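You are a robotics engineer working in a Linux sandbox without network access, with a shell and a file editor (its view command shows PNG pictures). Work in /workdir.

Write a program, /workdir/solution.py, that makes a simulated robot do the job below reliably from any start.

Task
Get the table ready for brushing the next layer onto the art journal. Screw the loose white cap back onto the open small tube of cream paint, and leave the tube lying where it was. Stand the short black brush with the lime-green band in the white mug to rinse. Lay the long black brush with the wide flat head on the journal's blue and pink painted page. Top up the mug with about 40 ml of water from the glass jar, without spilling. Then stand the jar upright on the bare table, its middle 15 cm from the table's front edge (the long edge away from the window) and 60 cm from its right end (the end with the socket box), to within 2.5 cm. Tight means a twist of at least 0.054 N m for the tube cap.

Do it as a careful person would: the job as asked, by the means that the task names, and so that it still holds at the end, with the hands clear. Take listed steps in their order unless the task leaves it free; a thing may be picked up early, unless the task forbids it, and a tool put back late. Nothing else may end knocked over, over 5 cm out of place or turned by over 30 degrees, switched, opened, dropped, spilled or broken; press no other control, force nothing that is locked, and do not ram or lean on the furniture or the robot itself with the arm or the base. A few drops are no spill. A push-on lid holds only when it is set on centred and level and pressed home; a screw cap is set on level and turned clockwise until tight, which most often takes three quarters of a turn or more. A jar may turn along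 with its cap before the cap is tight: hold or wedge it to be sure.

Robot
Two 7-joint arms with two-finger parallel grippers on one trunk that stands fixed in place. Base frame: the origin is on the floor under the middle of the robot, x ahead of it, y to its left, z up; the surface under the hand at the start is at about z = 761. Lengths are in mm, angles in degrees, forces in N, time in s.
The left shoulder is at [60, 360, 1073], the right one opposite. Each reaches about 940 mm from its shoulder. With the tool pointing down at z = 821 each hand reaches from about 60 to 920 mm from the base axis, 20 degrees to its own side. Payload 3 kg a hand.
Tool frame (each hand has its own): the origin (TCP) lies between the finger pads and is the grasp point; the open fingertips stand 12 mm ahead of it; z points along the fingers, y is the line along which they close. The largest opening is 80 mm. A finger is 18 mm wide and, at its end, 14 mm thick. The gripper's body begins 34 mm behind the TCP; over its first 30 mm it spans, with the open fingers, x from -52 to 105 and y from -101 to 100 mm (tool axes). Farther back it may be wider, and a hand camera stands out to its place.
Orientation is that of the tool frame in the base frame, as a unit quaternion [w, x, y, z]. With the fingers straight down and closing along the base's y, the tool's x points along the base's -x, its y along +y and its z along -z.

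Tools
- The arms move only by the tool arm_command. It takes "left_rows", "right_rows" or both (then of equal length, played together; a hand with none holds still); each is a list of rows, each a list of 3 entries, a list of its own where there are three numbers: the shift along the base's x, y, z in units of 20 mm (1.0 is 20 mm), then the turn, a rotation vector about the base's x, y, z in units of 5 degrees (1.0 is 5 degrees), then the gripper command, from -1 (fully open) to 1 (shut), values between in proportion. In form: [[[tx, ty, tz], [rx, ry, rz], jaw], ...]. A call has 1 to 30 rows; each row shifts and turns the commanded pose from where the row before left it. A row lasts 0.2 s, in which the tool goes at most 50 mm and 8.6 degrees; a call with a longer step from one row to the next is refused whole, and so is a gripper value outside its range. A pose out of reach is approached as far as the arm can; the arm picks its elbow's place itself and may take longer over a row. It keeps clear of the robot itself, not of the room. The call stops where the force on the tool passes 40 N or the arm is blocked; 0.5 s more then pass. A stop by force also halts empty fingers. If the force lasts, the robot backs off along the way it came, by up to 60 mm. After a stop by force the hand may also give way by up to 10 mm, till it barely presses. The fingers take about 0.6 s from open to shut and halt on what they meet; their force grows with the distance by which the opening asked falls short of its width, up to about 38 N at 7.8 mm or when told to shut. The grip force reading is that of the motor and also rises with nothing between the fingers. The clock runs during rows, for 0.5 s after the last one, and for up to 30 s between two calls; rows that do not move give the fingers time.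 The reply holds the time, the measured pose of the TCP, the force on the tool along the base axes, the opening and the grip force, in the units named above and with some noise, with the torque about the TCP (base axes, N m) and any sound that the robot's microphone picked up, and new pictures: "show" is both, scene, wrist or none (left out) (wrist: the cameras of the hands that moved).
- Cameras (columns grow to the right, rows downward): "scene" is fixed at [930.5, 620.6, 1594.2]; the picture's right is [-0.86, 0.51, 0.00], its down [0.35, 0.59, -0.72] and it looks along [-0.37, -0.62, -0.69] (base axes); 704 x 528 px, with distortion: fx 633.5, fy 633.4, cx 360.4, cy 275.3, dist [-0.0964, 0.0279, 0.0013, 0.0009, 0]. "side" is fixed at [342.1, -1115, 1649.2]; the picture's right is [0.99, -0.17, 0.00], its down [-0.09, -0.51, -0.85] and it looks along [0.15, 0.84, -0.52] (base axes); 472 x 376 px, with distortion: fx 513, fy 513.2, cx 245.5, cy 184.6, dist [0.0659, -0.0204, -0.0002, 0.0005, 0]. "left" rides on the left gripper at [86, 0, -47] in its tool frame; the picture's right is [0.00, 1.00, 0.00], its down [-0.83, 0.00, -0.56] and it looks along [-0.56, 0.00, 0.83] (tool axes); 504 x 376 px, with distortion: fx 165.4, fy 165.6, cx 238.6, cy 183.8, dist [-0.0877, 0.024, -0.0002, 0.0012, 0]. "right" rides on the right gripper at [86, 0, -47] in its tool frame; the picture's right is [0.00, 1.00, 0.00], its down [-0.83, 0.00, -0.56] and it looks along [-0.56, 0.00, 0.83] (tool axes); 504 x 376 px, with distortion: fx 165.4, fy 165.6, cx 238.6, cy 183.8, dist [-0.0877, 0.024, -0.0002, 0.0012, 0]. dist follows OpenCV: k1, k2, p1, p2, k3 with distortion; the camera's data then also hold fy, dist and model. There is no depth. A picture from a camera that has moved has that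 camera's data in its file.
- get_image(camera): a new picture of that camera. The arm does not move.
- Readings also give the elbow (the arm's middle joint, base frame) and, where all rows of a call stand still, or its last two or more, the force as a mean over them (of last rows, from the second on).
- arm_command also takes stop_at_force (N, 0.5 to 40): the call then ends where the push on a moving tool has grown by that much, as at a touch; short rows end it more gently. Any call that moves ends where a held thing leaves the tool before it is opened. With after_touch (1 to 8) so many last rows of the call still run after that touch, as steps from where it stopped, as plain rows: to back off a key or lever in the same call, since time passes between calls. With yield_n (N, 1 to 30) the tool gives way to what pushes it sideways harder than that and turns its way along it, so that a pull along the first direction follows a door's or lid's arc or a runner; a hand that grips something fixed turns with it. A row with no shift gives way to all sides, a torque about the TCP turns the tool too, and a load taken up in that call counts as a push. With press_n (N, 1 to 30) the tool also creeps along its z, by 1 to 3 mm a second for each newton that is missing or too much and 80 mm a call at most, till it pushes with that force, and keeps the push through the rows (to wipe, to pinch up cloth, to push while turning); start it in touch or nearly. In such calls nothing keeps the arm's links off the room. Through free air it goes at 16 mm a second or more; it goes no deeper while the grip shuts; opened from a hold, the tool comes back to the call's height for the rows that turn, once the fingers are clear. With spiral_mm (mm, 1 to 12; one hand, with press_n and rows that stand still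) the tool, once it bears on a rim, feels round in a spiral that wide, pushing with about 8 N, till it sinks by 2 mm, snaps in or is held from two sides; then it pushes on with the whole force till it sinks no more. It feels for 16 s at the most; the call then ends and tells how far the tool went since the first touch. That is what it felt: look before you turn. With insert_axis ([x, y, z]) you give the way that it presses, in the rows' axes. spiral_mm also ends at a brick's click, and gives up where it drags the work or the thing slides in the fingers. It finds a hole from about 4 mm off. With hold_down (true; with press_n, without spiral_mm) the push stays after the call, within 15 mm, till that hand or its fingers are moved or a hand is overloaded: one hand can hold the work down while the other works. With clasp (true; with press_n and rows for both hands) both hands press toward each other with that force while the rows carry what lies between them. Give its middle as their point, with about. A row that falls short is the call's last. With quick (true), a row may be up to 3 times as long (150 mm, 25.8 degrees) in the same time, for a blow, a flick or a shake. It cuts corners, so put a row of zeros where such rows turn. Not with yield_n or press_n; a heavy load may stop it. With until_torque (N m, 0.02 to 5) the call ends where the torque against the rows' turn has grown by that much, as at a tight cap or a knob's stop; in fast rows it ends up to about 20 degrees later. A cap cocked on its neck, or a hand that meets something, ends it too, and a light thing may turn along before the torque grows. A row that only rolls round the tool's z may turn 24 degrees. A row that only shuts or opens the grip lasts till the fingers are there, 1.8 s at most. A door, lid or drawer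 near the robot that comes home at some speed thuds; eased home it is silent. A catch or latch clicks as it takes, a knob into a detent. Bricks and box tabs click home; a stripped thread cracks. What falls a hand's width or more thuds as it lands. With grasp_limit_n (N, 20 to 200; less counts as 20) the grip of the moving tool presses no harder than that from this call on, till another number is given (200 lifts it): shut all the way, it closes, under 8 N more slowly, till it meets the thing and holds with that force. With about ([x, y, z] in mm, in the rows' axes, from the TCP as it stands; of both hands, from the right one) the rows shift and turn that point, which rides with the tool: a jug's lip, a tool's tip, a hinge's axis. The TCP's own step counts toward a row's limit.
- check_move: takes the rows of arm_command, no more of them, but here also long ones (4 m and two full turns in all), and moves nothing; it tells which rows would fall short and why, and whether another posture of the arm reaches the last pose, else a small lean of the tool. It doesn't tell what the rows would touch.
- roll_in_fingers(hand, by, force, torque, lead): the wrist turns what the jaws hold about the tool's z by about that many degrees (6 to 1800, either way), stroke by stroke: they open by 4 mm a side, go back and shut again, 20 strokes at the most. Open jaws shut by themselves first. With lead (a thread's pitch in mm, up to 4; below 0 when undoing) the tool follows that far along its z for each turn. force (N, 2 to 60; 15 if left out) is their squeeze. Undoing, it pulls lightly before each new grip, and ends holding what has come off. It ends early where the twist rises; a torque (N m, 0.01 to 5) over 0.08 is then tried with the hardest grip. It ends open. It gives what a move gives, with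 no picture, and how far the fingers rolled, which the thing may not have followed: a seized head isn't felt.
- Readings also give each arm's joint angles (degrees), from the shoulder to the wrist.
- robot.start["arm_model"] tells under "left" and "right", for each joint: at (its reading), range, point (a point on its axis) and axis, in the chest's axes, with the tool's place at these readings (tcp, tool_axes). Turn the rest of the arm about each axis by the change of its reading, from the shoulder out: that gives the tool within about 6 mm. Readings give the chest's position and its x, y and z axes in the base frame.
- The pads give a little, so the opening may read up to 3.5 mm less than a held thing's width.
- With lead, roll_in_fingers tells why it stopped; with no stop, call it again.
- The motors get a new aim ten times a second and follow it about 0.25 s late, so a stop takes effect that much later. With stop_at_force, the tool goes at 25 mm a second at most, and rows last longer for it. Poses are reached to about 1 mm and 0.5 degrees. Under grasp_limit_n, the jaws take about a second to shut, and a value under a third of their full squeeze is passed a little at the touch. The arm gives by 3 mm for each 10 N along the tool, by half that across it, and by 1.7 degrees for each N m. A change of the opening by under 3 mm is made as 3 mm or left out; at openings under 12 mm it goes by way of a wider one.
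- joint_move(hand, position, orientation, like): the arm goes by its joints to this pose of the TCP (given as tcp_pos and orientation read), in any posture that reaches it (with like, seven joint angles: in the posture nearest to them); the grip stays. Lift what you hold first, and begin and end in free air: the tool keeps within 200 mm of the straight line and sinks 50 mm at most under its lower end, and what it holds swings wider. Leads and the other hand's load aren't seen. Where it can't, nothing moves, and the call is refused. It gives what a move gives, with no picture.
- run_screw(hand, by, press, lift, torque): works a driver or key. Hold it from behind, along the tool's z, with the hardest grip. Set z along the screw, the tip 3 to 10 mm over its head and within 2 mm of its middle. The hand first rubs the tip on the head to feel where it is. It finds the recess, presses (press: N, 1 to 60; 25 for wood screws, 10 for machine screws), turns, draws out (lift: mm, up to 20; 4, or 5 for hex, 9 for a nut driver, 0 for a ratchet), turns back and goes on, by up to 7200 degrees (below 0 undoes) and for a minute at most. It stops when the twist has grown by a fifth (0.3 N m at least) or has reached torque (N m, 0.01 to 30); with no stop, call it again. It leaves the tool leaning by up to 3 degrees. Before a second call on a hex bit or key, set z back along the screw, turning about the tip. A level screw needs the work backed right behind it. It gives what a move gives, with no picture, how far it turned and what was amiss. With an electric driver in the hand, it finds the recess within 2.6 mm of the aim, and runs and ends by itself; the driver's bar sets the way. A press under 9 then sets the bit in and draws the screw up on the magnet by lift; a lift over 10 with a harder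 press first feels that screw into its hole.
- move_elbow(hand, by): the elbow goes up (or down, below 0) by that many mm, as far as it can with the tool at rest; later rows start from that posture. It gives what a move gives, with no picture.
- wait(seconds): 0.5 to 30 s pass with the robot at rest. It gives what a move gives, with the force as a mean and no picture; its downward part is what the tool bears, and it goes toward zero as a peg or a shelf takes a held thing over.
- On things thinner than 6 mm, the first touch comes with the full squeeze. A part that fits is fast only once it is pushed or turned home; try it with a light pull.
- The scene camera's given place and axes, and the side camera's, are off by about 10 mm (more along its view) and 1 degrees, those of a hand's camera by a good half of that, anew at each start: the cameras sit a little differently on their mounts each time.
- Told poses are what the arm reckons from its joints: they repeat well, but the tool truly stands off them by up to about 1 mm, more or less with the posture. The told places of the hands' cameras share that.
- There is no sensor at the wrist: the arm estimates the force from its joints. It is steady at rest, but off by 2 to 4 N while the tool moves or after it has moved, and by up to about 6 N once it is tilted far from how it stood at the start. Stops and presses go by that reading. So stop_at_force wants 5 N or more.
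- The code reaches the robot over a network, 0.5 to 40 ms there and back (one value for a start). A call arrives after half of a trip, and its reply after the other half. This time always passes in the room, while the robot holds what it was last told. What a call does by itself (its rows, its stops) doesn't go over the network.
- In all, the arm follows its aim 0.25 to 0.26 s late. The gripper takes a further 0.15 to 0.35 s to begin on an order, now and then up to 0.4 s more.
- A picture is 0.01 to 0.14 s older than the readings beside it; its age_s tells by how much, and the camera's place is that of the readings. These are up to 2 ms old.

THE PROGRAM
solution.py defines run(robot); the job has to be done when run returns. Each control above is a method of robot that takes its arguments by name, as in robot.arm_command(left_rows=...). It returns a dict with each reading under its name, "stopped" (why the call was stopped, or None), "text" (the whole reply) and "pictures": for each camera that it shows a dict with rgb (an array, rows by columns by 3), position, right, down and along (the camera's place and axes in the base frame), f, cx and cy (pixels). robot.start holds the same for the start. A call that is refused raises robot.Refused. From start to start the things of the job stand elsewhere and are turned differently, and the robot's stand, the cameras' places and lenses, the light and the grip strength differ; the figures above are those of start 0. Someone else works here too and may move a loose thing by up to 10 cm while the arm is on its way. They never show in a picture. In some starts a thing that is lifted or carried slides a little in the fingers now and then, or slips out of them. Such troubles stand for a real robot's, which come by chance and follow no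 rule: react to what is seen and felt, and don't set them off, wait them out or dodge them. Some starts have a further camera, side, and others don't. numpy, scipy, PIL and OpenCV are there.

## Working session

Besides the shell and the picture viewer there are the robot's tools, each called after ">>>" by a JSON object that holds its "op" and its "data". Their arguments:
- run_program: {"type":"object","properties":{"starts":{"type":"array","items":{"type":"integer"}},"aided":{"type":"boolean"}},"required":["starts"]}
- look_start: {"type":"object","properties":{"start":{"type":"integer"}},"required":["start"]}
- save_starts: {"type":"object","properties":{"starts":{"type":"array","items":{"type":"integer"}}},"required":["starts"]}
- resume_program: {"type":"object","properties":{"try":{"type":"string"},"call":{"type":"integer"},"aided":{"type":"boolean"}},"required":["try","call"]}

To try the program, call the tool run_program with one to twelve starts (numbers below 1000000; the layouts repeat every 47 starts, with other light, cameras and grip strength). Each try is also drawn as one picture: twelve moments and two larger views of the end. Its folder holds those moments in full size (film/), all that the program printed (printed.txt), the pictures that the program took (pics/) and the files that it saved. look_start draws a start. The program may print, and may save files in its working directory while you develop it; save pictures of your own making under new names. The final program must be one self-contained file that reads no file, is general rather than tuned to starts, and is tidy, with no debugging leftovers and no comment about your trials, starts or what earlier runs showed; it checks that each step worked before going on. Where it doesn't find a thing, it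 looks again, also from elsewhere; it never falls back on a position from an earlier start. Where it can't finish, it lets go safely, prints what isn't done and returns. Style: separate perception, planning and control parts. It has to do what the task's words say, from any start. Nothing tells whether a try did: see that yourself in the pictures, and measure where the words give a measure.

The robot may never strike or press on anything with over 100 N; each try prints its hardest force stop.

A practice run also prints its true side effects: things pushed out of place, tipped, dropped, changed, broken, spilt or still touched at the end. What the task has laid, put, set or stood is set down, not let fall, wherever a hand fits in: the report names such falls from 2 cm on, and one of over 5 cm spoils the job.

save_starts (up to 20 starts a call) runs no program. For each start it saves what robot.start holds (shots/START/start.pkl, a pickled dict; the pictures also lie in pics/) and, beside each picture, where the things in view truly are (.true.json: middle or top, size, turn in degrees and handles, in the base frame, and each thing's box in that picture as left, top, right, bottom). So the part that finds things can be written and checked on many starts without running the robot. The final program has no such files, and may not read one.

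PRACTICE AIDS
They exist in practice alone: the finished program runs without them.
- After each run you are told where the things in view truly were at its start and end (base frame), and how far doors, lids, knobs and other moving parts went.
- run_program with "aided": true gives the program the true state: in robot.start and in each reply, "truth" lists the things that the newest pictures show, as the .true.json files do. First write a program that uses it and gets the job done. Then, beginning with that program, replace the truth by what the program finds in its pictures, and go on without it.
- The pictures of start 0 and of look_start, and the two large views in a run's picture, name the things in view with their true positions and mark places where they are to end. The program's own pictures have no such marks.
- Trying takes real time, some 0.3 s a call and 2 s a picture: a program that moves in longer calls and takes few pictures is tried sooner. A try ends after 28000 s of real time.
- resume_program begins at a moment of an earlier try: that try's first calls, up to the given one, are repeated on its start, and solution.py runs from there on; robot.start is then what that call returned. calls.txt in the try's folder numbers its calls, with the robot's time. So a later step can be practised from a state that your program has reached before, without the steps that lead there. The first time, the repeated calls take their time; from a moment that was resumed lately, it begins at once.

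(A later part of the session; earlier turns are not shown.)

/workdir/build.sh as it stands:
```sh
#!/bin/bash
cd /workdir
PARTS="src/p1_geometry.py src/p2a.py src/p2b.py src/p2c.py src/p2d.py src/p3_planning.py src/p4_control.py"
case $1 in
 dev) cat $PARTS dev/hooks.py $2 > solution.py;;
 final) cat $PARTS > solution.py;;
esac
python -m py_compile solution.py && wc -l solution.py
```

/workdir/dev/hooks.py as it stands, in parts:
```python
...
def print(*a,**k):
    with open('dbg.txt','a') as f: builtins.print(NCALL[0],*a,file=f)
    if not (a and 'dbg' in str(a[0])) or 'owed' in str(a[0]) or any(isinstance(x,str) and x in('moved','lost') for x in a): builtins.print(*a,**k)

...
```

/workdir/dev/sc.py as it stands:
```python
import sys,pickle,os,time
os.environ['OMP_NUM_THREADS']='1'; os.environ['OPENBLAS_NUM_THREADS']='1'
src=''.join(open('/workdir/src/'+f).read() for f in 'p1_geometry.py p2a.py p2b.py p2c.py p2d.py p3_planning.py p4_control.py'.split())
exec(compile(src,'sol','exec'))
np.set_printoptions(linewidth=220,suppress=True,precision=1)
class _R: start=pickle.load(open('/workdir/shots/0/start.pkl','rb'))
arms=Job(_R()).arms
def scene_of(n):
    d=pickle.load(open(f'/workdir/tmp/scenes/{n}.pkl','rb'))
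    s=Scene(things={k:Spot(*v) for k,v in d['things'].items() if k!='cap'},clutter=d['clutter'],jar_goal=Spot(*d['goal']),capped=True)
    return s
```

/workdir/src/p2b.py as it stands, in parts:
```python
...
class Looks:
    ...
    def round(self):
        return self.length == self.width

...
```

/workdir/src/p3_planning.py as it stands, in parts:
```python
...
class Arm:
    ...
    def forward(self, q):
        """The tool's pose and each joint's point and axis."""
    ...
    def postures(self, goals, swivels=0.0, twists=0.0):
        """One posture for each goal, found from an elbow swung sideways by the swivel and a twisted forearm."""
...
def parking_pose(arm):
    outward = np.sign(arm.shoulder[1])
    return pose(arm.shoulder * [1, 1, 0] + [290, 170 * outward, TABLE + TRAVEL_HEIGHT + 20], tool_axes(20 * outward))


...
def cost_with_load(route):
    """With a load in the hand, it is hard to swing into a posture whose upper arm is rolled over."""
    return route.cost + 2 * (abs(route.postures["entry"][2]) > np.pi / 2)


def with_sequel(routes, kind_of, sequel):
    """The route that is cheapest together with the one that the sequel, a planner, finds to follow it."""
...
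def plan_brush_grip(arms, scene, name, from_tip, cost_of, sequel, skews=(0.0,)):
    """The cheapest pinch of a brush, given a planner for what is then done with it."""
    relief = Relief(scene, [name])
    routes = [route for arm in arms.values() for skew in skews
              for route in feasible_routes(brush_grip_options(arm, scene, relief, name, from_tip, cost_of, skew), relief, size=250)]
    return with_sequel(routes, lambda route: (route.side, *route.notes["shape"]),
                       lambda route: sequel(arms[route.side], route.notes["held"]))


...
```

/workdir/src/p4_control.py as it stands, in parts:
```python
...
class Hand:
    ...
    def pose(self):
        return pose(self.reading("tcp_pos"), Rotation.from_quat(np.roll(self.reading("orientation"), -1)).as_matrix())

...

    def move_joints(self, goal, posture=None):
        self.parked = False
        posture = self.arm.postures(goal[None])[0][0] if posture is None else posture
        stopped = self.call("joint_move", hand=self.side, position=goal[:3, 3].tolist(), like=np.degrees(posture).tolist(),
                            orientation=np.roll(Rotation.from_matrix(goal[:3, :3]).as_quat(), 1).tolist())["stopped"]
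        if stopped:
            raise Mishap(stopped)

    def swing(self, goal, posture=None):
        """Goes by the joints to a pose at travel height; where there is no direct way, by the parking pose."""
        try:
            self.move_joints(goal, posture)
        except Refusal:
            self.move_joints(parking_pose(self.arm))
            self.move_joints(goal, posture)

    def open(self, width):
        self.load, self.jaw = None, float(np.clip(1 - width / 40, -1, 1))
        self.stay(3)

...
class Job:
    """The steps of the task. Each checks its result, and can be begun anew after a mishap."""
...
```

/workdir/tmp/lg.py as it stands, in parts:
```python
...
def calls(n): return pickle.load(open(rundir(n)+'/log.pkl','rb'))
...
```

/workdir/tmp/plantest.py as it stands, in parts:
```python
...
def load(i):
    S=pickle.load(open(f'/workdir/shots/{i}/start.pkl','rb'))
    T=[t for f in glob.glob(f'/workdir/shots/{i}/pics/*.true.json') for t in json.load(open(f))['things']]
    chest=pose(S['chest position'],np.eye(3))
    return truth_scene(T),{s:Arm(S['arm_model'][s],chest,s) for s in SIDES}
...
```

View /workdir/tmp/m1.png

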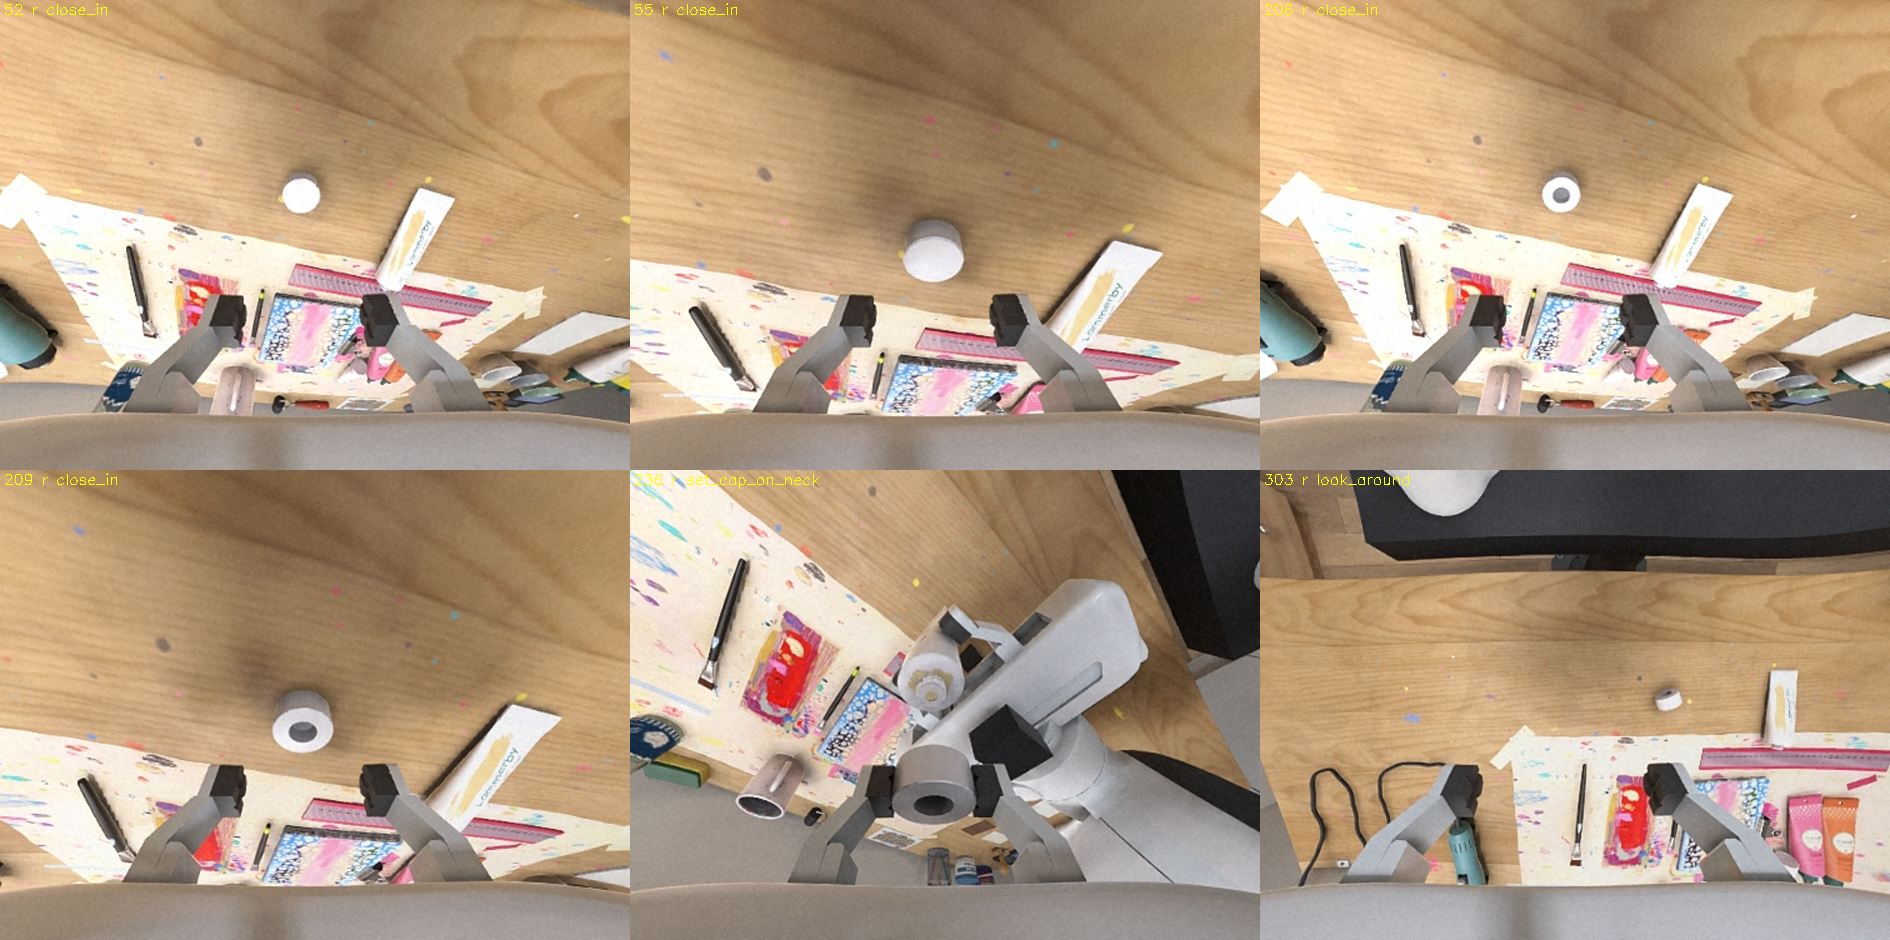

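```bash
cd /workdir; diff <(cut -d' ' -f4 runs/047_start35/calls.txt) <(cut -d' ' -f4 runs/048_start35/calls.txt); python - <<'E'
import json,glob,os
d='/workdir/runs/047_start36'
L=[l.split() for l in open(d+'/calls.txt')]
P={int(os.path.basename(f).split('_')[0]):(os.path.basename(f).split('_')[1][:1],json.load(open(f))['position']) for f in glob.glob(d+'/pics/*.json') if 'left' in f or 'right' in f}
out=[]
for l in L[:520]:
    n=int(l[0])
    if l[3]=='get_image': p=P.get(n+1); out.append(f"{n}:{p[0]}{[int(x) for x in p[1]]}".replace(' ','') if p else f'{n}?')
    elif l[3]!='wait': out.append(l[3][0]+(' '.join(l[4:]) if len(l)>4 else ''))
print(' '.join(out))
E
```

```text
121d120
< arm_command
j j a a 6:l[345,250,1079] a 9? a 12? a 15? a j a 20? a j j a a 27? a 30? a 33? a 36:r[385,-375,1068] a 39:r[569,-303,1069] a j a 44? a j a 49? a 52? a 55? a a a a a a a j j a a 69? a 72? a 75? a 78? a j a 83? a j j a a 90? a 93? a 96? a 99? a 102? a j a 107? a j a 112? a 115? a 118? a a a a a a j a 128? a 131? a 134? a a a a a a a a a 145? a 148? a 151? a a a r a a a j a a a a a a a 168? a j a 173:r[386,23,1041] a 176:r[480,35,1041] a 179:r[439,4,1040] a j j a 185? a 188? a 191? a a a 196? a a j a a a a a a a 208:l[907,-4,990] a j a 213? a 216? a 219? a a a 224:r[902,-70,892] a a j a a a j j a a 237? a 240? a 243:r[372,-221,972] a 246? a j a 251:r[300,-260,982] a j j a a 258? a 261? a 264? a 267? a 270? a j a 275? a j a 280? a 283? a 286? a a a 291? a a j 296? a 299:l[853,218,1085] a 302? a a a a 308? a 311? a j j a 317? a 320? a 323? a a a 328? a a j 333:r[283,-133,982] a 336:r[283,-133,892] a 339? a a a a a a 347:r[743,-148,1216] a j a a a a a 356? a j a 361? a 364? a 367? a 370? a 373? a 376? a a j j a 383? a 386? a 389? a a a a a a 397? a a 401? a 404? a a a a 410? a a a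 a a 417? a 420? a j j a a 427:l[630,-269,949] a 430:l[629,-268,944] a 433? a 436? a j a 441:r[538,-251,1051] a j j a a 448? a 451? a 454? a 457? a 460? a j a 465? a j j a 471? a 474? a 477? a 480? a 483:l[345,251,1079] a 486:l[507,162,1070] a a j j a 493? a 496? a 499? a a a a a a 507? a a 511:r[570,-303,1070] a 514:r[517,-122,1070] c a a a a a
```

```bash
cd /workdir; sed -n 205,238p runs/047_start36/calls.txt | tr '\n' ';'; echo; python - <<'E'
import json,glob,os
d='/workdir/runs/047_start36'
F=sorted(glob.glob(d+'/pics/*.json'),key=lambda f:int(os.path.basename(f).split('_')[0]))
for f in F[36:62]:
    j=json.load(open(f)); print(os.path.basename(f),j['position'],j['along'])
E
ls dev; sed -n 45,113p src/p3_planning.py; sed -n 296,312p src/p3_planning.py
```

```text
205 413.8 s arm_command;206 414.7 s arm_command;207 415.7 s wait;208 415.7 s get_image;209 420.1 s arm_command;210 426.9 s joint_move;211 428.0 s arm_command;212 429.0 s wait;213 429.0 s get_image;214 431.2 s arm_command;215 432.2 s wait;216 432.2 s get_image;217 433.8 s arm_command;218 434.8 s wait;219 434.8 s get_image;220 435.9 s arm_command;221 439.5 s arm_command;222 441.9 s arm_command;223 442.9 s wait;224 442.9 s get_image;225 444.7 s arm_command;226 447.6 s arm_command;227 455.8 s joint_move;228 457.7 s arm_command;229 459.4 s arm_command;230 461.4 s wait;231 464.1 s arm_command;232 467.6 s joint_move;233 469.3 s joint_move;234 470.8 s arm_command;235 471.7 s arm_command;236 472.7 s wait;237 472.7 s get_image;238 474.9 s arm_command;
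177_right.json [480.3, 35.4, 1041.9] [-0.5052, 0.2375, -0.8297]
180_right.json [439.8, 4.2, 1040.7] [-0.1011, 0.552, -0.8277]
200_left.json [356.8, 128.9, 925.7] [0.6638, 0.0009, -0.748]
206_left.json [765.4, 59.6, 1162.6] [-0.2626, 0.0903, -0.9606]
209_left.json [907.7, -4.4, 990.8] [-0.0644, 0.0286, -0.9976]
212_left.json [908.1, -3.6, 900.1] [-0.0681, 0.0211, -0.9974]
219_right.json [777.2, -129.3, 1156.4] [-0.3315, 0.1371, -0.9334]
222_right.json [901.1, -71.5, 982.7] [-0.1951, 0.0847, -0.9771]
225_right.json [902.6, -70.8, 892.5] [-0.1981, 0.0742, -0.9773]
231_right.json [900.5, -69.5, 851.6] [-0.1968, 0.0821, -0.9771]
244_right.json [372.2, -221.0, 972.8] [0.1775, 0.1034, -0.9787]
249_right.json [297.3, -261.6, 1156.6] [0.3162, 0.1727, -0.9329]
252_right.json [300.2, -260.3, 982.7] [0.1856, 0.103, -0.9772]
256_right.json [300.0, -258.9, 892.5] [0.1791, 0.0975, -0.979]
261_right.json [301.1, -259.9, 850.8] [0.1866, 0.107, -0.9766]
285_left.json [344.9, 250.6, 1079.5] [0.2508, -0.0022, -0.9681]
288_left.json [507.2, 162.7, 1069.7] [0.2632, -0.2665, -0.9272]
291_left.json [580.1, 376.3, 1070.3] [0.353, -0.1338, -0.926]
295_left.json [677.8, 66.6, 1067.4] [0.3334, 0.2351, -0.913]
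300_left.json [853.6, 218.8, 1085.4] [-0.1462, -0.0569, -0.9876]
307_right.json [337.5, -190.6, 1081.8] [0.2151, -0.0026, -0.9766]
310_right.json [385.9, -374.3, 1067.5] [0.0758, -0.4048, -0.9113]
314_right.json [570.3, -304.2, 1069.8] [0.3548, -0.1289, -0.926]
317_right.json [516.4, -122.3, 1071.2] [0.2672, 0.2662, -0.9261]
320_right.json [731.5, -167.0, 1060.2] [0.169, 0.4611, -0.8711]
325_right.json [857.2, -259.4, 1085.6] [-0.1596, -0.0003, -0.9871]
base.py
cam.py
grab.py
hooks.py
kin.py
pv.py
replay.py
sc.py
stub.py
truthscene.py
x_swing.py
    """Kinematics of one arm, for many postures at once."""

    def __init__(self, model, chest, side):
        self.side = side
        self.rest = np.radians(model["at"])
        self.low, self.high = np.radians(model["range"]).T
        self.points = carried(chest, np.array(model["point"]))
        self.axes = unit(model["axis"]) @ chest[:3, :3].T
        self.tool = chest @ pose(model["tcp"], Rotation.from_matrix(np.transpose(model["tool_axes"])).as_matrix())
        self.cross = np.array([np.cross(np.eye(3), axis) for axis in self.axes])
        self.shoulder = self.points[0]

    def forward(self, q):
        """The tool's pose and each joint's point and axis."""
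        axes, origin = np.tile(np.eye(3), (len(q), 1, 1)), np.zeros((len(q), 3))
        joints, spins = [], []
        for angle, point, axis, cross in zip((q - self.rest).T[..., None, None], self.points, self.axes, self.cross):
            joints.append(axes @ point + origin)
            spins.append(axes @ axis)
            axes = axes @ (np.eye(3) + np.sin(angle) * cross + (1 - np.cos(angle)) * (cross @ cross))
            origin = joints[-1] - axes @ point
        return pose(origin, axes) @ self.tool, np.stack(joints, 1), np.stack(spins, 1)

    def approach(self, q, goal, rounds):
        """Least joint motion towards the goal, as the robot makes it; joint limits are not applied."""
        lever = 200.0
        for remaining in range(rounds, -1, -1):
            tool, joints, spins = self.forward(q)
            shift, spin = difference(tool, goal)
            error = np.hstack([shift, lever * np.radians(spin)])
            if not remaining:
                return q, np.linalg.norm(error, axis=1), joints
            rates = np.concatenate([np.cross(spins, tool[:, None, :3, 3] - joints), lever * spins], 2)
            damping = np.eye(6) * (25 + 0.02 * (error ** 2).sum(1))[:, None, None]
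            step = (rates @ np.linalg.solve(np.swapaxes(rates, 1, 2) @ rates + damping, error[..., None]))[..., 0]
            q = q + step * np.minimum(1, 0.4 / np.abs(step).max(1).clip(1e-9))[:, None]

    def postures(self, goals, swivels=0.0, twists=0.0):
        """One posture for each goal, found from an elbow swung sideways by the swivel and a twisted forearm."""
        q = np.tile([0.0, 40, 0, 95, 0, 50, 0], (len(goals), 1))
        q[:, 0], q[:, 4] = yaw_of(goals[:, :3, 3] - self.shoulder), twists
        q = np.radians(q + np.multiply.outer(swivels, ELBOW_SWING))
        facing = np.swapaxes(self.forward(q)[0][:, :3, :3], 1, 2) @ goals[:, :3, :3]
        q[:, 6] = np.arctan2(facing[:, 1, 0] - facing[:, 0, 1], facing[:, 0, 0] + facing[:, 1, 1])
        q, error, _ = self.approach(q, goals, 22)
        middle = (self.low + self.high) / 2
        return middle + np.radians(wrap(np.degrees(q - middle))), error

    def strain(self, q, joints):
        """Cost of nearing a joint limit, full stretch, full fold or the trunk; infinite beyond them."""
        room, elbow = np.degrees(np.minimum(q - self.low, self.high - q)), np.degrees(q[:, 3])
        room[:, 3] = np.minimum(elbow - 30, room[:, 3] - 6)
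        inward = (200 - joints[:, 3, 1] * np.sign(self.shoulder[1])).clip(0)
        cost = ((1 - room / 15).clip(0) ** 2).sum(1) * 4 + ((elbow - 143).clip(0) / 10) ** 2 + (inward / 100) ** 2
        return np.where(room.min(1) < 2, np.inf, cost)

    def reaches(self, goals):
        """Whether upper arm and forearm are long enough for these tool poses."""
        elbow, wrist = self.points[3], self.points[5]
        x, y, z = carried(np.linalg.inv(self.tool), wrist[None])[0]
        shoulder = np.einsum("...i,...ij->...j", self.shoulder - goals[..., :3, 3], goals[..., :3, :3])
        needed = np.hypot(np.hypot(shoulder[..., 0], shoulder[..., 1]) - np.hypot(x, y), shoulder[..., 2] - z)
        return needed < np.linalg.norm(elbow - self.shoulder) + np.linalg.norm(wrist - elbow) - 1.5


class Relief:
    """Heights of all that stands on the table, grown sideways and upwards by ever wider margins."""
    GRID = Grid(160, 1120, -720, 720, 2.0)
    MARGINS = ((4.0, 2.0), (8.0, 5.0), (16.0, 10.0))


def parking_pose(arm):
    outward = np.sign(arm.shoulder[1])
    return pose(arm.shoulder * [1, 1, 0] + [290, 170 * outward, TABLE + TRAVEL_HEIGHT + 20], tool_axes(20 * outward))


def overhead(arm, poses, height):
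    """Easy poses at the given height, from which the hand can come down to these poses."""
    offset = poses[..., :3, 3] - arm.shoulder
    distance = np.linalg.norm(offset[..., :2], axis=-1, keepdims=True)
    position = arm.shoulder + offset * distance.clip(330, 700) / distance
    position[..., 2] = height
    fingers = poses[..., :3, 2]
    lean = np.degrees(np.arccos((-fingers[..., 2]).clip(-1, 1)))
    return pose(position, turn(unit(np.cross(UP, fingers)), 0.4 * lean) @ poses[..., :3, :3])
```

```bash
cd /workdir; cat dev/x_swing.py | head -40; cat > dev/x_probe.py <<'E'

def run(robot):
    s=robot.start
    print([k for k in s if k not in('pictures','text')])
    print(s['text'])
    if 'arm_model' not in s: s['arm_model']=pickle.load(open('/workdir/shots/36/start.pkl' if __import__('os').path.exists('/workdir/shots/36/start.pkl') else '/workdir/shots/0/start.pkl','rb'))['arm_model']
    job=Job(robot); h=job.hands['right']; h.jaw=1.0
    for i in range(6):
        try:
            h.move_joints(parking_pose(h.arm)); print('ok',h.readings['t'],np.degrees(h.posture).round()); break
        except Mishap as m: print(m)
E
./build.sh dev dev/x_probe.py
```

```text
def _run(robot):
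    job=Job(robot); h=job.hands['right']; job.hands['left'].park()
    goal=pose([408.2,-248,1091],Rotation.from_quat(np.roll([-0.06,0,1,0],-1)).as_matrix()); q=np.radians([137.0, 47.16, -130.83, 140.87, 33.0, 84.0, -13.37])
    for name,via in (('park',[parking_pose(h.arm)]),('goal',[goal]),('ahead',[shifted(goal,np.array([150.,0,0]))])):
        res=[]
        for i in range(6):
            try:
                for s in via: h.move_joints(s)
            except Refusal: res.append('x'); continue
            try: h.move_joints(goal,q); res.append(1)
            except Refusal: res.append(0)
        print(name,res,np.degrees(h.arm.postures(via[0][None])[0][0]).round())
2392 solution.py
```

>>> {"op": "resume_program", "data": {"try": "047_start36", "call": 226, "aided": true}}

```text
start 36: the program ran to its end; ended at 448 s after 6 calls; force stops 1, the hardest at 40 N; side effects: lime brush is still touched; picture: runs/049_start36/film.png
truly, at the start (base frame, mm): small cream paint tube middle [430.0, 130.0, 772.0], turned -90.0 degrees; lime-banded brush middle [883.0, 6.0, 766.0], turned 160.0 degrees; rinsing mug middle [911.0, -185.0, 810.0], turned -145.0 degrees; wide flat brush middle [597.0, -191.0, 767.0], turned 0.0 degrees; art journal middle [667.0, 72.0, 766.0], turned -89.0 degrees; water jar middle [631.0, -270.0, 825.0], turned -57.0 degrees; table front top [345.0, 50.0, 760.0], turned -90.0 degrees; heat tool switch middle [736.0, -421.0, 816.0], slid to 0.0 (shut 0.0, open 12.0); large pink paint tube middle [682.0, 237.0, 774.0], turned -82.0 degrees; clip lever middle [670.0, 151.0, 777.0], turned to -1.5 degrees (shut -31.0, open 30.0); tube cap middle [743.0, 208.0, 779.0], turned 100.0 degrees; large peach paint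 tube middle [686.0, 290.0, 774.0], turned -90.0 degrees; bulldog clip middle [669.0, 160.0, 769.0], turned -89.0 degrees; nozzle cap middle [774.0, 251.0, 783.0], turned -82.0 degrees; wide flat brush bristles middle [712.0, -192.0, 766.0], turned to 0.1 degrees (shut -45.0, open 45.0); nozzle cap middle [780.0, 290.0, 783.0], turned -90.0 degrees
truly, at the end (base frame, mm): small cream paint tube middle [431.0, 129.0, 772.0], turned -90.0 degrees; lime-banded brush middle [414.0, -198.0, 1090.0], turned 29.0 degrees; rinsing mug middle [911.0, -185.0, 810.0], turned -145.0 degrees; wide flat brush middle [597.0, -191.0, 767.0], turned 0.0 degrees; art journal middle [667.0, 72.0, 766.0], turned -89.0 degrees; water jar middle [631.0, -270.0, 825.0], turned -57.0 degrees; table front top [345.0, 50.0, 760.0], turned -90.0 degrees; lime-banded brush bristles middle [488.0, -156.0, 1105.0], turned to 0.1 degrees (shut -45.0, open 45.0); white canvas board middle [562.0, 580.0, 761.0], turned -87.0 degrees; cream paint dab middle [589.0, -112.0, 765.0], slid to -0.0 (shut 0.0, open 1.0); peach paint dab middle [615.0, -118.0, 765.0], slid to -0.0 (shut 0.0, open 1.0); pink paint dab middle [636.0, -121.0, 765.0], slid to -0.0 (shut 0.0, open 1.0)
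truly, parts that move: heat tool switch slides from 0 (shut) to 12 (open) mm: 0 at the start, 0 to 0 on the way, 0 at the end; clip lever turns from -31 (shut) to 30 (open) degrees: -1.5 at the start, -31 to -1.5 on the way, -31 at the end; wide flat brush bristles turns from -45 (shut) to 45 (open) degrees: 0.1 at the start, 0.1 to 0.1 on the way, 0.1 at the end; painted page turns from 0 (shut) to 180 (open) degrees: -0 at the start, -0 to -0 on the way, -0 at the end; lime-banded brush bristles turns from -45 (shut) to 45 (open) degrees: 0.1 at the start, -0.4 to 0.1 on the way, 0.1 at the end; cream paint dab slides from 0 (shut) to 1 (open) mm: -0 at the start, -0 to -0 on the way, -0 at the end; peach paint dab slides from 0 (shut) to 1 (open) mm: -0 at the start, -0 to -0 on the way, -0 at the end; pink paint dab slides from 0 (shut) to 1 (open) mm: -0 at the start, -0 to -0 on the way, -0 at the end
['stopped', 't', 'left_tcp_pos', 'left_orientation', 'left_ft_force', 'left_wrist_torque', 'left_grip_width', 'left_grip_force', 'left_joint angles', 'left_elbow', 'right_tcp_pos', 'right_orientation', 'right_ft_force', 'right_wrist_torque', 'right_grip_width', 'right_grip_force', 'right_joint angles', 'right_elbow', "right joints allow a turn about the tool's z of", 'chest position', 'chest axes', 'stops so far', 'truth', 'arm_model']
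t: 447.6
left_tcp_pos: [350.3, 530.0, 1110.7]
left_orientation: [0.0, -0.173, 0.985, 0.0]
left_ft_force: [0.4, 1.6, -0.6]
left_wrist_torque: [-0.2, 0.09, -0.02]
left_grip_width: 23.8
left_grip_force: 0.0
left_joint angles: [-5.7, -43.2, -20.7, 149.2, -14.7, 72.6, 3.3]
left_elbow: [-102.1, 373.0, 1356.1]
right_tcp_pos: [362.4, -226.6, 1091.9]
right_orientation: [-0.111, -0.253, 0.961, -0.028]
right_ft_force: [-1.5, 0.3, 0.7]
right_wrist_torque: [-0.12, -0.09, 0.18]
right_grip_width: 4.7
right_grip_force: 20.4
right_joint angles: [-95.9, 50.4, 131.9, 142.0, -29.7, 90.9, 26.4]
right_elbow: [99.8, -574.0, 1316.8]
right joints allow a turn about the tool's z of: [110.0, -270.0]
chest position: [0.2, 0.1, 1073.1]
chest axes: [[1.0, -0.0001, -0.0001], [0.0001, 1.0, 0.0], [0.0001, 0.0, 1.0]]
stops so far: 1, the hardest at 40 N
joint_move was refused: it found no way there; nothing moved
joint_move was refused: it found no way there; nothing moved
joint_move was refused: it found no way there; nothing moved
joint_move was refused: it found no way there; nothing moved
joint_move was refused: it found no way there; nothing moved
joint_move was refused: it found no way there; nothing moved
```

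```bash
cd /workdir; python - <<'E'
exec(open('/workdir/dev/sc.py').read())
a=arms['right']; print(np.degrees(a.low),np.degrees(a.high))
for q4 in (100,110,120,130):
    T=a.forward(np.radians([[0,0,0,q4,0,180-q4,0]]))[0][0]; print(q4,T[:3,3],T[:3,2])
print(a.forward(np.radians([[-130,0,130,120,0,60,0]]))[0][0])
E
cat > dev/x_probe.py <<'E'

def run(robot):
    job=Job(robot); h=job.hands['right']; h.jaw=1.0
    def mv(name,goal,q):
        try:
            t=h.readings['t']; h.move_joints(goal,q); print(name,'ok',round(h.readings['t']-t,1),np.degrees(h.posture).round(),h.width)
        except Mishap as m: print(name,m)
    def up(like):
        q=np.array([-like[2],0,like[2],np.radians(120),0,np.radians(60),like[6]]); return h.arm.forward(q[None])[0][0],q
    start,q0=h.pose,h.posture
    goal=pose([408.2,-248,1091],Rotation.from_quat(np.roll([-0.06,0,1,0],-1)).as_matrix()); q1=np.radians([137.0, 47.16, -130.83, 140.87, 33.0, 84.0, -13.37])
    park=parking_pose(h.arm); qp=h.arm.postures(park[None])[0][0]
    for name,g,q in (('park',park,qp),('rolled other way',goal,q1),('start',start,q0),('park',park,qp),('start',start,q0),('rolled other way',goal,q1),('park',park,qp)):
        mv('  up own',*up(h.posture)); mv('  up goal',*up(q)); mv(name,g,q)
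E
./build.sh dev dev/x_probe.py
```

```text
[-164.  -99. -164.    6. -164.  -33. -209.] [164.  99. 164. 174. 164. 179. 119.]
100 [ 622.9 -360.3 1196.7] [-0. -0. -1.]
110 [ 619.5 -360.3 1128.3] [-0. -0. -1.]
120 [ 604.2 -360.3 1061.5] [-0. -0. -1.]
130 [ 577.6 -360.3  998.5] [-0. -0. -1.]
[[  -1.     0.    -0.   604.2]
 [   0.     1.    -0.  -360.4]
 [   0.    -0.    -1.  1061.6]
 [   0.     0.     0.     1. ]]
2395 solution.py
```

>>> {"op": "resume_program", "data": {"try": "047_start36", "call": 226, "aided": true}}

```text
start 36: the program ran to its end; ended at 502 s after 21 calls; force stops 0; side effects: lime brush is still touched; picture: runs/050_start36/film.png
truly, at the start (base frame, mm): small cream paint tube middle [430.0, 130.0, 772.0], turned -90.0 degrees; lime-banded brush middle [883.0, 6.0, 766.0], turned 160.0 degrees; rinsing mug middle [911.0, -185.0, 810.0], turned -145.0 degrees; wide flat brush middle [597.0, -191.0, 767.0], turned 0.0 degrees; art journal middle [667.0, 72.0, 766.0], turned -89.0 degrees; water jar middle [631.0, -270.0, 825.0], turned -57.0 degrees; table front top [345.0, 50.0, 760.0], turned -90.0 degrees; heat tool switch middle [736.0, -421.0, 816.0], slid to 0.0 (shut 0.0, open 12.0); large pink paint tube middle [682.0, 237.0, 774.0], turned -82.0 degrees; clip lever middle [670.0, 151.0, 777.0], turned to -1.5 degrees (shut -31.0, open 30.0); tube cap middle [743.0, 208.0, 779.0], turned 100.0 degrees; large peach paint tube middle [686.0, 290.0, 774.0], turned -90.0 degrees; bulldog clip middle [669.0, 160.0, 769.0], turned -89.0 degrees; nozzle cap middle [774.0, 251.0, 783.0], turned -82.0 degrees; wide flat brush bristles middle [712.0, -192.0, 766.0], turned to 0.1 degrees (shut -45.0, open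 45.0); nozzle cap middle [780.0, 290.0, 783.0], turned -90.0 degrees
truly, at the end (base frame, mm): small cream paint tube middle [431.0, 129.0, 772.0], turned -90.0 degrees; lime-banded brush middle [661.0, -349.0, 1072.0], turned 10.0 degrees; rinsing mug middle [911.0, -185.0, 810.0], turned -145.0 degrees; wide flat brush middle [597.0, -191.0, 767.0], turned 0.0 degrees; art journal middle [667.0, 72.0, 766.0], turned -89.0 degrees; water jar middle [631.0, -270.0, 825.0], turned -57.0 degrees; table front top [345.0, 50.0, 760.0], turned -90.0 degrees; lime-banded brush bristles middle [740.0, -335.0, 1104.0], turned to 0.1 degrees (shut -45.0, open 45.0); heat tool switch middle [736.0, -421.0, 816.0], slid to 0.0 (shut 0.0, open 12.0); heat tool middle [742.0, -420.0, 786.0], turned 2.0 degrees; wide flat brush bristles middle [712.0, -192.0, 766.0], turned to 0.1 degrees (shut -45.0, open 45.0); pink paint dab middle [636.0, -121.0, 765.0], slid to -0.0 (shut 0.0, open 1.0); peach paint dab middle [615.0, -118.0, 765.0], slid to -0.0 (shut 0.0, open 1.0); red paint dab middle [663.0, -121.0, 765.0], slid to -0.0 (shut 0.0, open 1.0); cream paint dab middle [589.0, -112.0, 765.0], slid to -0.0 (shut 0.0, open 1.0); heat tool cord middle [654.0, -616.0, 768.0]
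truly, parts that move: heat tool switch slides from 0 (shut) to 12 (open) mm: 0 at the start, 0 to 0 on the way, 0 at the end; clip lever turns from -31 (shut) to 30 (open) degrees: -1.5 at the start, -1.5 to -1.5 on the way, -1.5 at the end; wide flat brush bristles turns from -45 (shut) to 45 (open) degrees: 0.1 at the start, 0.1 to 0.1 on the way, 0.1 at the end; lime-banded brush bristles turns from -45 (shut) to 45 (open) degrees: 0.1 at the start, 0.1 to 0.1 on the way, 0.1 at the end; cream paint dab slides from 0 (shut) to 1 (open) mm: -0 at the start, -0 to -0 on the way, -0 at the end; peach paint dab slides from 0 (shut) to 1 (open) mm: -0 at the start, -0 to -0 on the way, -0 at the end; pink paint dab slides from 0 (shut) to 1 (open) mm: -0 at the start, -0 to -0 on the way, -0 at the end; red paint dab slides from 0 (shut) to 1 (open) mm: -0 at the start, -0 to -0 on the way, -0 at the end
  up own ok 2.1 [-124.    0.  124.  120.   -0.   60.   26.] 4.7
  up goal ok 4.2 [-120.    0.  120.  120.   -0.   60.  -10.] 4.7
park joint_move was refused: it found no way there; nothing moved
  up own ok 0.9 [-120.    0.  120.  120.   -0.   60.  -10.] 4.7
  up goal ok 7.6 [-120.    0.  120.  120.    0.   60.  -13.] 4.7
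rolled other way joint_move was refused: it found no way there; nothing moved
  up own ok 0.9 [-120.    0.  120.  120.    0.   60.  -13.] 4.7
  up goal ok 1.6 [-116.   -0.  116.  120.    0.   60.   26.] 4.7
start ok 2.2 [-95.  51. 132. 142. -30.  91.  27.] 4.7
  up own ok 2.1 [-122.    0.  121.  120.    0.   60.   27.] 4.7
  up goal ok 4.2 [-118.   -0.  118.  120.    0.   60.  -10.] 4.7
park joint_move was refused: it found no way there; nothing moved
  up own ok 1.0 [-118.   -0.  118.  120.    0.   60.  -10.] 4.7
  up goal ok 1.5 [-114.   -0.  114.  120.    1.   60.   26.] 4.7
start ok 2.2 [-94.  52. 131. 142. -31.  92.  28.] 4.7
  up own ok 2.2 [-122.   -0.  122.  120.    0.   60.   28.] 4.7
  up goal ok 7.6 [-118.    0.  118.  120.   -0.   60.  -13.] 4.7
rolled other way ok 8.1 [ 135.   50. -130.  141.   35.   85.  -15.] 4.7
  up own ok 2.1 [ 121.    0. -121.  120.    0.   60.  -16.] 4.7
  up goal ok 4.1 [ 121.   -0. -121.  120.   -0.   60.  -10.] 4.7
park joint_move was refused: it found no way there; nothing moved
```

```bash
cd /workdir; sed -i 's/q=np.array(\[-like\[2\],0,like\[2\],np.radians(120),0,np.radians(60),like\[6\]\])/q=np.array([-like[2],np.radians(15),like[2],np.radians(110-15*np.cos(like[2])),0,np.radians(70),like[6]])/; s/h.width)/h.width,h.pose[:3,3])/' dev/x_probe.py; ./build.sh dev dev/x_probe.py
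```

```text
2395 solution.py
```

>>> {"op": "resume_program", "data": {"try": "047_start36", "call": 226, "aided": true}}

```text
start 36: the program ran to its end; ended at 490 s after 21 calls; force stops 0; side effects: lime brush is still touched; picture: runs/051_start36/film.png
truly, at the start (base frame, mm): small cream paint tube middle [430.0, 130.0, 772.0], turned -90.0 degrees; lime-banded brush middle [883.0, 6.0, 766.0], turned 160.0 degrees; rinsing mug middle [911.0, -185.0, 810.0], turned -145.0 degrees; wide flat brush middle [597.0, -191.0, 767.0], turned 0.0 degrees; art journal middle [667.0, 72.0, 766.0], turned -89.0 degrees; water jar middle [631.0, -270.0, 825.0], turned -57.0 degrees; table front top [345.0, 50.0, 760.0], turned -90.0 degrees; heat tool switch middle [736.0, -421.0, 816.0], slid to 0.0 (shut 0.0, open 12.0); large pink paint tube middle [682.0, 237.0, 774.0], turned -82.0 degrees; clip lever middle [670.0, 151.0, 777.0], turned to -1.5 degrees (shut -31.0, open 30.0); tube cap middle [743.0, 208.0, 779.0], turned 100.0 degrees; large peach paint tube middle [686.0, 290.0, 774.0], turned -90.0 degrees; bulldog clip middle [669.0, 160.0, 769.0], turned -89.0 degrees; nozzle cap middle [774.0, 251.0, 783.0], turned -82.0 degrees; wide flat brush bristles middle [712.0, -192.0, 766.0], turned to 0.1 degrees (shut -45.0, open 45.0); nozzle cap middle [780.0, 290.0, 783.0], turned -90.0 degrees
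truly, at the end (base frame, mm): small cream paint tube middle [431.0, 129.0, 772.0], turned -90.0 degrees; lime-banded brush middle [407.0, -551.0, 1114.0], turned -20.0 degrees; rinsing mug middle [911.0, -185.0, 810.0], turned -145.0 degrees; wide flat brush middle [597.0, -191.0, 767.0], turned 0.0 degrees; art journal middle [667.0, 72.0, 766.0], turned -89.0 degrees; water jar middle [631.0, -270.0, 825.0], turned -57.0 degrees; table front top [345.0, 50.0, 760.0], turned -90.0 degrees; lime-banded brush bristles middle [486.0, -581.0, 1133.0], turned to 0.1 degrees (shut -45.0, open 45.0); white canvas board middle [562.0, 580.0, 761.0], turned -87.0 degrees
truly, parts that move: heat tool switch slides from 0 (shut) to 12 (open) mm: 0 at the start, 0 to 0 on the way, 0 at the end; clip lever turns from -31 (shut) to 30 (open) degrees: -1.5 at the start, -1.5 to -1.5 on the way, -1.5 at the end; wide flat brush bristles turns from -45 (shut) to 45 (open) degrees: 0.1 at the start, 0.1 to 0.1 on the way, 0.1 at the end; lime-banded brush bristles turns from -45 (shut) to 45 (open) degrees: 0.1 at the start, 0.1 to 0.1 on the way, 0.1 at the end; cream paint dab slides from 0 (shut) to 1 (open) mm: -0 at the start, -0 to -0 on the way, -0 at the end; peach paint dab slides from 0 (shut) to 1 (open) mm: -0 at the start, -0 to -0 on the way, -0 at the end; pink paint dab slides from 0 (shut) to 1 (open) mm: -0 at the start, -0 to -0 on the way, -0 at the end; red paint dab slides from 0 (shut) to 1 (open) mm: -0 at the start, -0 to -0 on the way, -0 at the end
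  up own ok 1.7 [-125.   17.  126.  120.   -3.   70.   28.] 4.7 [ 563.3 -363.9 1137.2]
  up goal ok 4.3 [ -1.  15.   1.  95.  -0.  70. -10.] 4.7 [ 698.4 -359.6 1096.1]
park ok 2.3 [-31. -40.   0. 150.   0.  71. -11.] 4.7 [ 350.  -530.  1111.3]
  up own ok 2.3 [ -0.  15.   0.  95.  -0.  70. -11.] 4.7 [ 699.2 -359.8 1095.6]
  up goal ok 4.3 [ 124.   18. -126.  120.    3.   70.  -16.] 4.7 [ 564.  -355.7 1137.7]
rolled other way ok 1.6 [ 138.   47. -131.  141.   33.   84.  -13.] 4.7 [ 408.1 -248.1 1091. ]
  up own ok 1.5 [ 125.   17. -126.  120.    3.   70.  -15.] 4.7 [ 564.7 -355.6 1137.4]
  up goal joint_move was refused: it found no way there; nothing moved
start joint_move was refused: it found no way there; nothing moved
  up own ok 0.9 [ 120.   17. -121.  119.    3.   70.  -18.] 4.7 [ 571.1 -354.3 1137. ]
  up goal ok 4.1 [  1.  15.  -1.  95.   0.  70. -11.] 4.7 [ 698.8 -360.1 1096.1]
park ok 2.3 [-31. -40.   0. 150.   0.  71. -11.] 4.7 [ 349.5 -529.9 1111.2]
  up own ok 2.4 [ -1.  15.   1.  95.  -0.  70. -11.] 4.7 [ 699.  -359.7 1096.2]
  up goal ok 4.3 [-125.   17.  126.  120.   -3.   70.   29.] 4.7 [ 563.1 -363.7 1137.8]
start ok 1.7 [-94.  52. 131. 142. -31.  92.  28.] 4.7 [ 362.2 -227.2 1091.5]
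  up own ok 1.7 [-125.   17.  126.  120.   -3.   70.   30.] 4.7 [ 565.  -363.9 1137.1]
  up goal joint_move was refused: it found no way there; nothing moved
rolled other way joint_move was refused: it found no way there; nothing moved
  up own ok 0.8 [-120.   18.  121.  119.   -3.   70.   32.] 4.7 [ 570.5 -366.1 1137.3]
  up goal ok 4.2 [ -1.  15.   1.  95.  -0.  70. -10.] 4.7 [ 698.4 -359.7 1095.9]
park ok 2.2 [-31. -40.   1. 150.   1.  71. -11.] 4.7 [ 349.7 -529.8 1111.6]
```

```bash
cd /workdir; cat > tmp/refusals.py <<'E'
import glob,pickle,os,numpy as np
np.set_printoptions(suppress=True,linewidth=200)
out=[]
for d in sorted(glob.glob('runs/*')):
    if not 28<=int(d[5:8])<=48 or not os.path.exists(d+'/log.pkl'): continue
    L=pickle.load(open(d+'/log.pkl','rb')); last={}
    for i,(c,name,k,r) in enumerate(L):
        if i and c!=L[i-1][0]+1 and name=='joint_move' and i+1<len(L):
            s=k['hand']; nk=L[i+1][2]
            if L[i+1][1]=='joint_move' and nk['hand']==s and L[i+1][0]==c+1:
                print(d[5:],c,s,np.round(last[s]),'->',np.round(nk['like']),r[s+'_grip_force']); out.append((s,last[s],nk['like']))
        for s in('left','right'):
            if s+'_joint angles' in r: last[s]=r[s+'_joint angles']
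pickle.dump(out,open('tmp/refusals.pkl','wb'))
E
python tmp/refusals.py | tail -50
```

```text
030_start3 124 right [ 46.  41. -59.  75.  42.  85.  72.] -> [ 11.  11.  17. 112.  10.  22. -38.] 18.3
032_start11 47 right [   5.   18.    3.   96.   -4.   51. -170.] -> [-69.  39. 120. 132. -34.  73.  54.] 0.2
032_start11 129 right [-30. -40.   0. 150.   0.  71. -10.] -> [ 137.   47. -131.  141.   33.   84.  -13.] 20.1
035_start61 65 right [-74.  42. 123. 135. -36.  74.  39.] -> [-30. -40.   0. 150.   0.  71. -10.] 16.4
039_start157 47 right [   7.   18.    1.   96.   -3.   51. -170.] -> [-12.  34.  82. 102. -35.  75.  63.] 0.0
039_start97 47 right [   7.   18.    1.   96.   -4.   51. -170.] -> [-42.  32. 103. 119. -33.  72.  59.] 0.0
039_start98 218 right [  43.   28.  -38.   85.   15.   66. -158.] -> [   7.   28.   40.   86.  -21.   66. -158.] 17.3
040_start112 162 right [ -38.   44.   63.   75.  -38.   84. -187.] -> [  30.   28.    0.   77.    0.   75. -178.] 16.0
042_start105 6 right [-31. -40.   1. 150.   0.  71. -11.] -> [ 137.   47. -131.  141.   33.   84.  -13.] 28.6
043_start116 108 left [ 143.   28. -126.  133.   25.   62.    3.] -> [12. 21. 22. 89. -8. 72. 37.] 0.0
```

```bash
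cd /workdir; python - <<'E'
p='src/p3_planning.py'; s=open(p).read()
s=s.replace('''def overhead(arm, poses, height):''','''def detour(start, goal):
    """Postures on the way between two others. The hand stays high ahead of the shoulder while the upper arm rolls."""
    rolls, wrists = np.degrees([[start[2], 0, goal[2]], np.linspace(start[6], goal[6], 3)])
    return np.radians([[-roll, 15, roll, 110 - 15 * np.cos(np.radians(roll)), 0, 70, wrist] for roll, wrist in zip(rolls, wrists)])


def overhead(arm, poses, height):''')
s=s.replace('''    return with_sequel(routes, lambda route: (route.side, *route.notes["shape"]),''','''    return with_sequel([replace(route, cost=cost_with_load(route)) for route in routes],
                       lambda route: (route.side, *route.notes["shape"]),''')
open(p,'w').write(s)
p='src/p4_control.py'; s=open(p).read()
s=s.replace('''    def move_joints(self, goal, posture=None):
        self.parked = False
        posture = self.arm.postures(goal[None])[0][0] if posture is None else posture
''','''    def move_joints(self, goal, posture):
        self.parked = False
''')
s=s.replace('''where there is no direct way, by the parking pose."""
        try:
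            self.move_joints(goal, posture)
        except Refusal:
            self.move_joints(parking_pose(self.arm))
''','''where there is no direct way, by a detour."""
        posture = self.arm.postures(goal[None])[0][0] if posture is None else posture
        try:
            self.move_joints(goal, posture)
        except Refusal:
            stops = detour(self.posture, posture)
            for stop, its_posture in zip(self.arm.forward(stops)[0], stops):
                self.move_joints(stop, its_posture)
''')
open(p,'w').write(s)
E
grep -n "move_joints" src/*.py
cat > dev/x_probe.py <<'E'

def run(robot):
    job=Job(robot); h=job.hands['right']; h.jaw=1.0
    def go(q):
        stops=detour(h.posture,q); res=[]
        for stop,p in [*zip(h.arm.forward(stops)[0],stops),(h.arm.forward(q[None])[0][0],q)]:
            try: h.move_joints(stop,p); res.append('ok')
            except Mishap as m: res.append(str(m)[:40])
        print(np.degrees(q).round(),res,np.degrees(h.posture).round(),h.width)
    for s,a,b in pickle.load(open('/workdir/tmp/refusals.pkl','rb')):
        m=np.array([-1,1,-1,1,-1,1,1]) if s=='left' else 1
        go(np.radians(a)*m); go(np.radians(b)*m)
E
./build.sh dev dev/x_probe.py
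```

```text
src/p4_control.py:124:    def move_joints(self, goal, posture):
src/p4_control.py:135:            self.move_joints(goal, posture)
src/p4_control.py:139:                self.move_joints(stop, its_posture)
src/p4_control.py:140:            self.move_joints(goal, posture)
2402 solution.py
```

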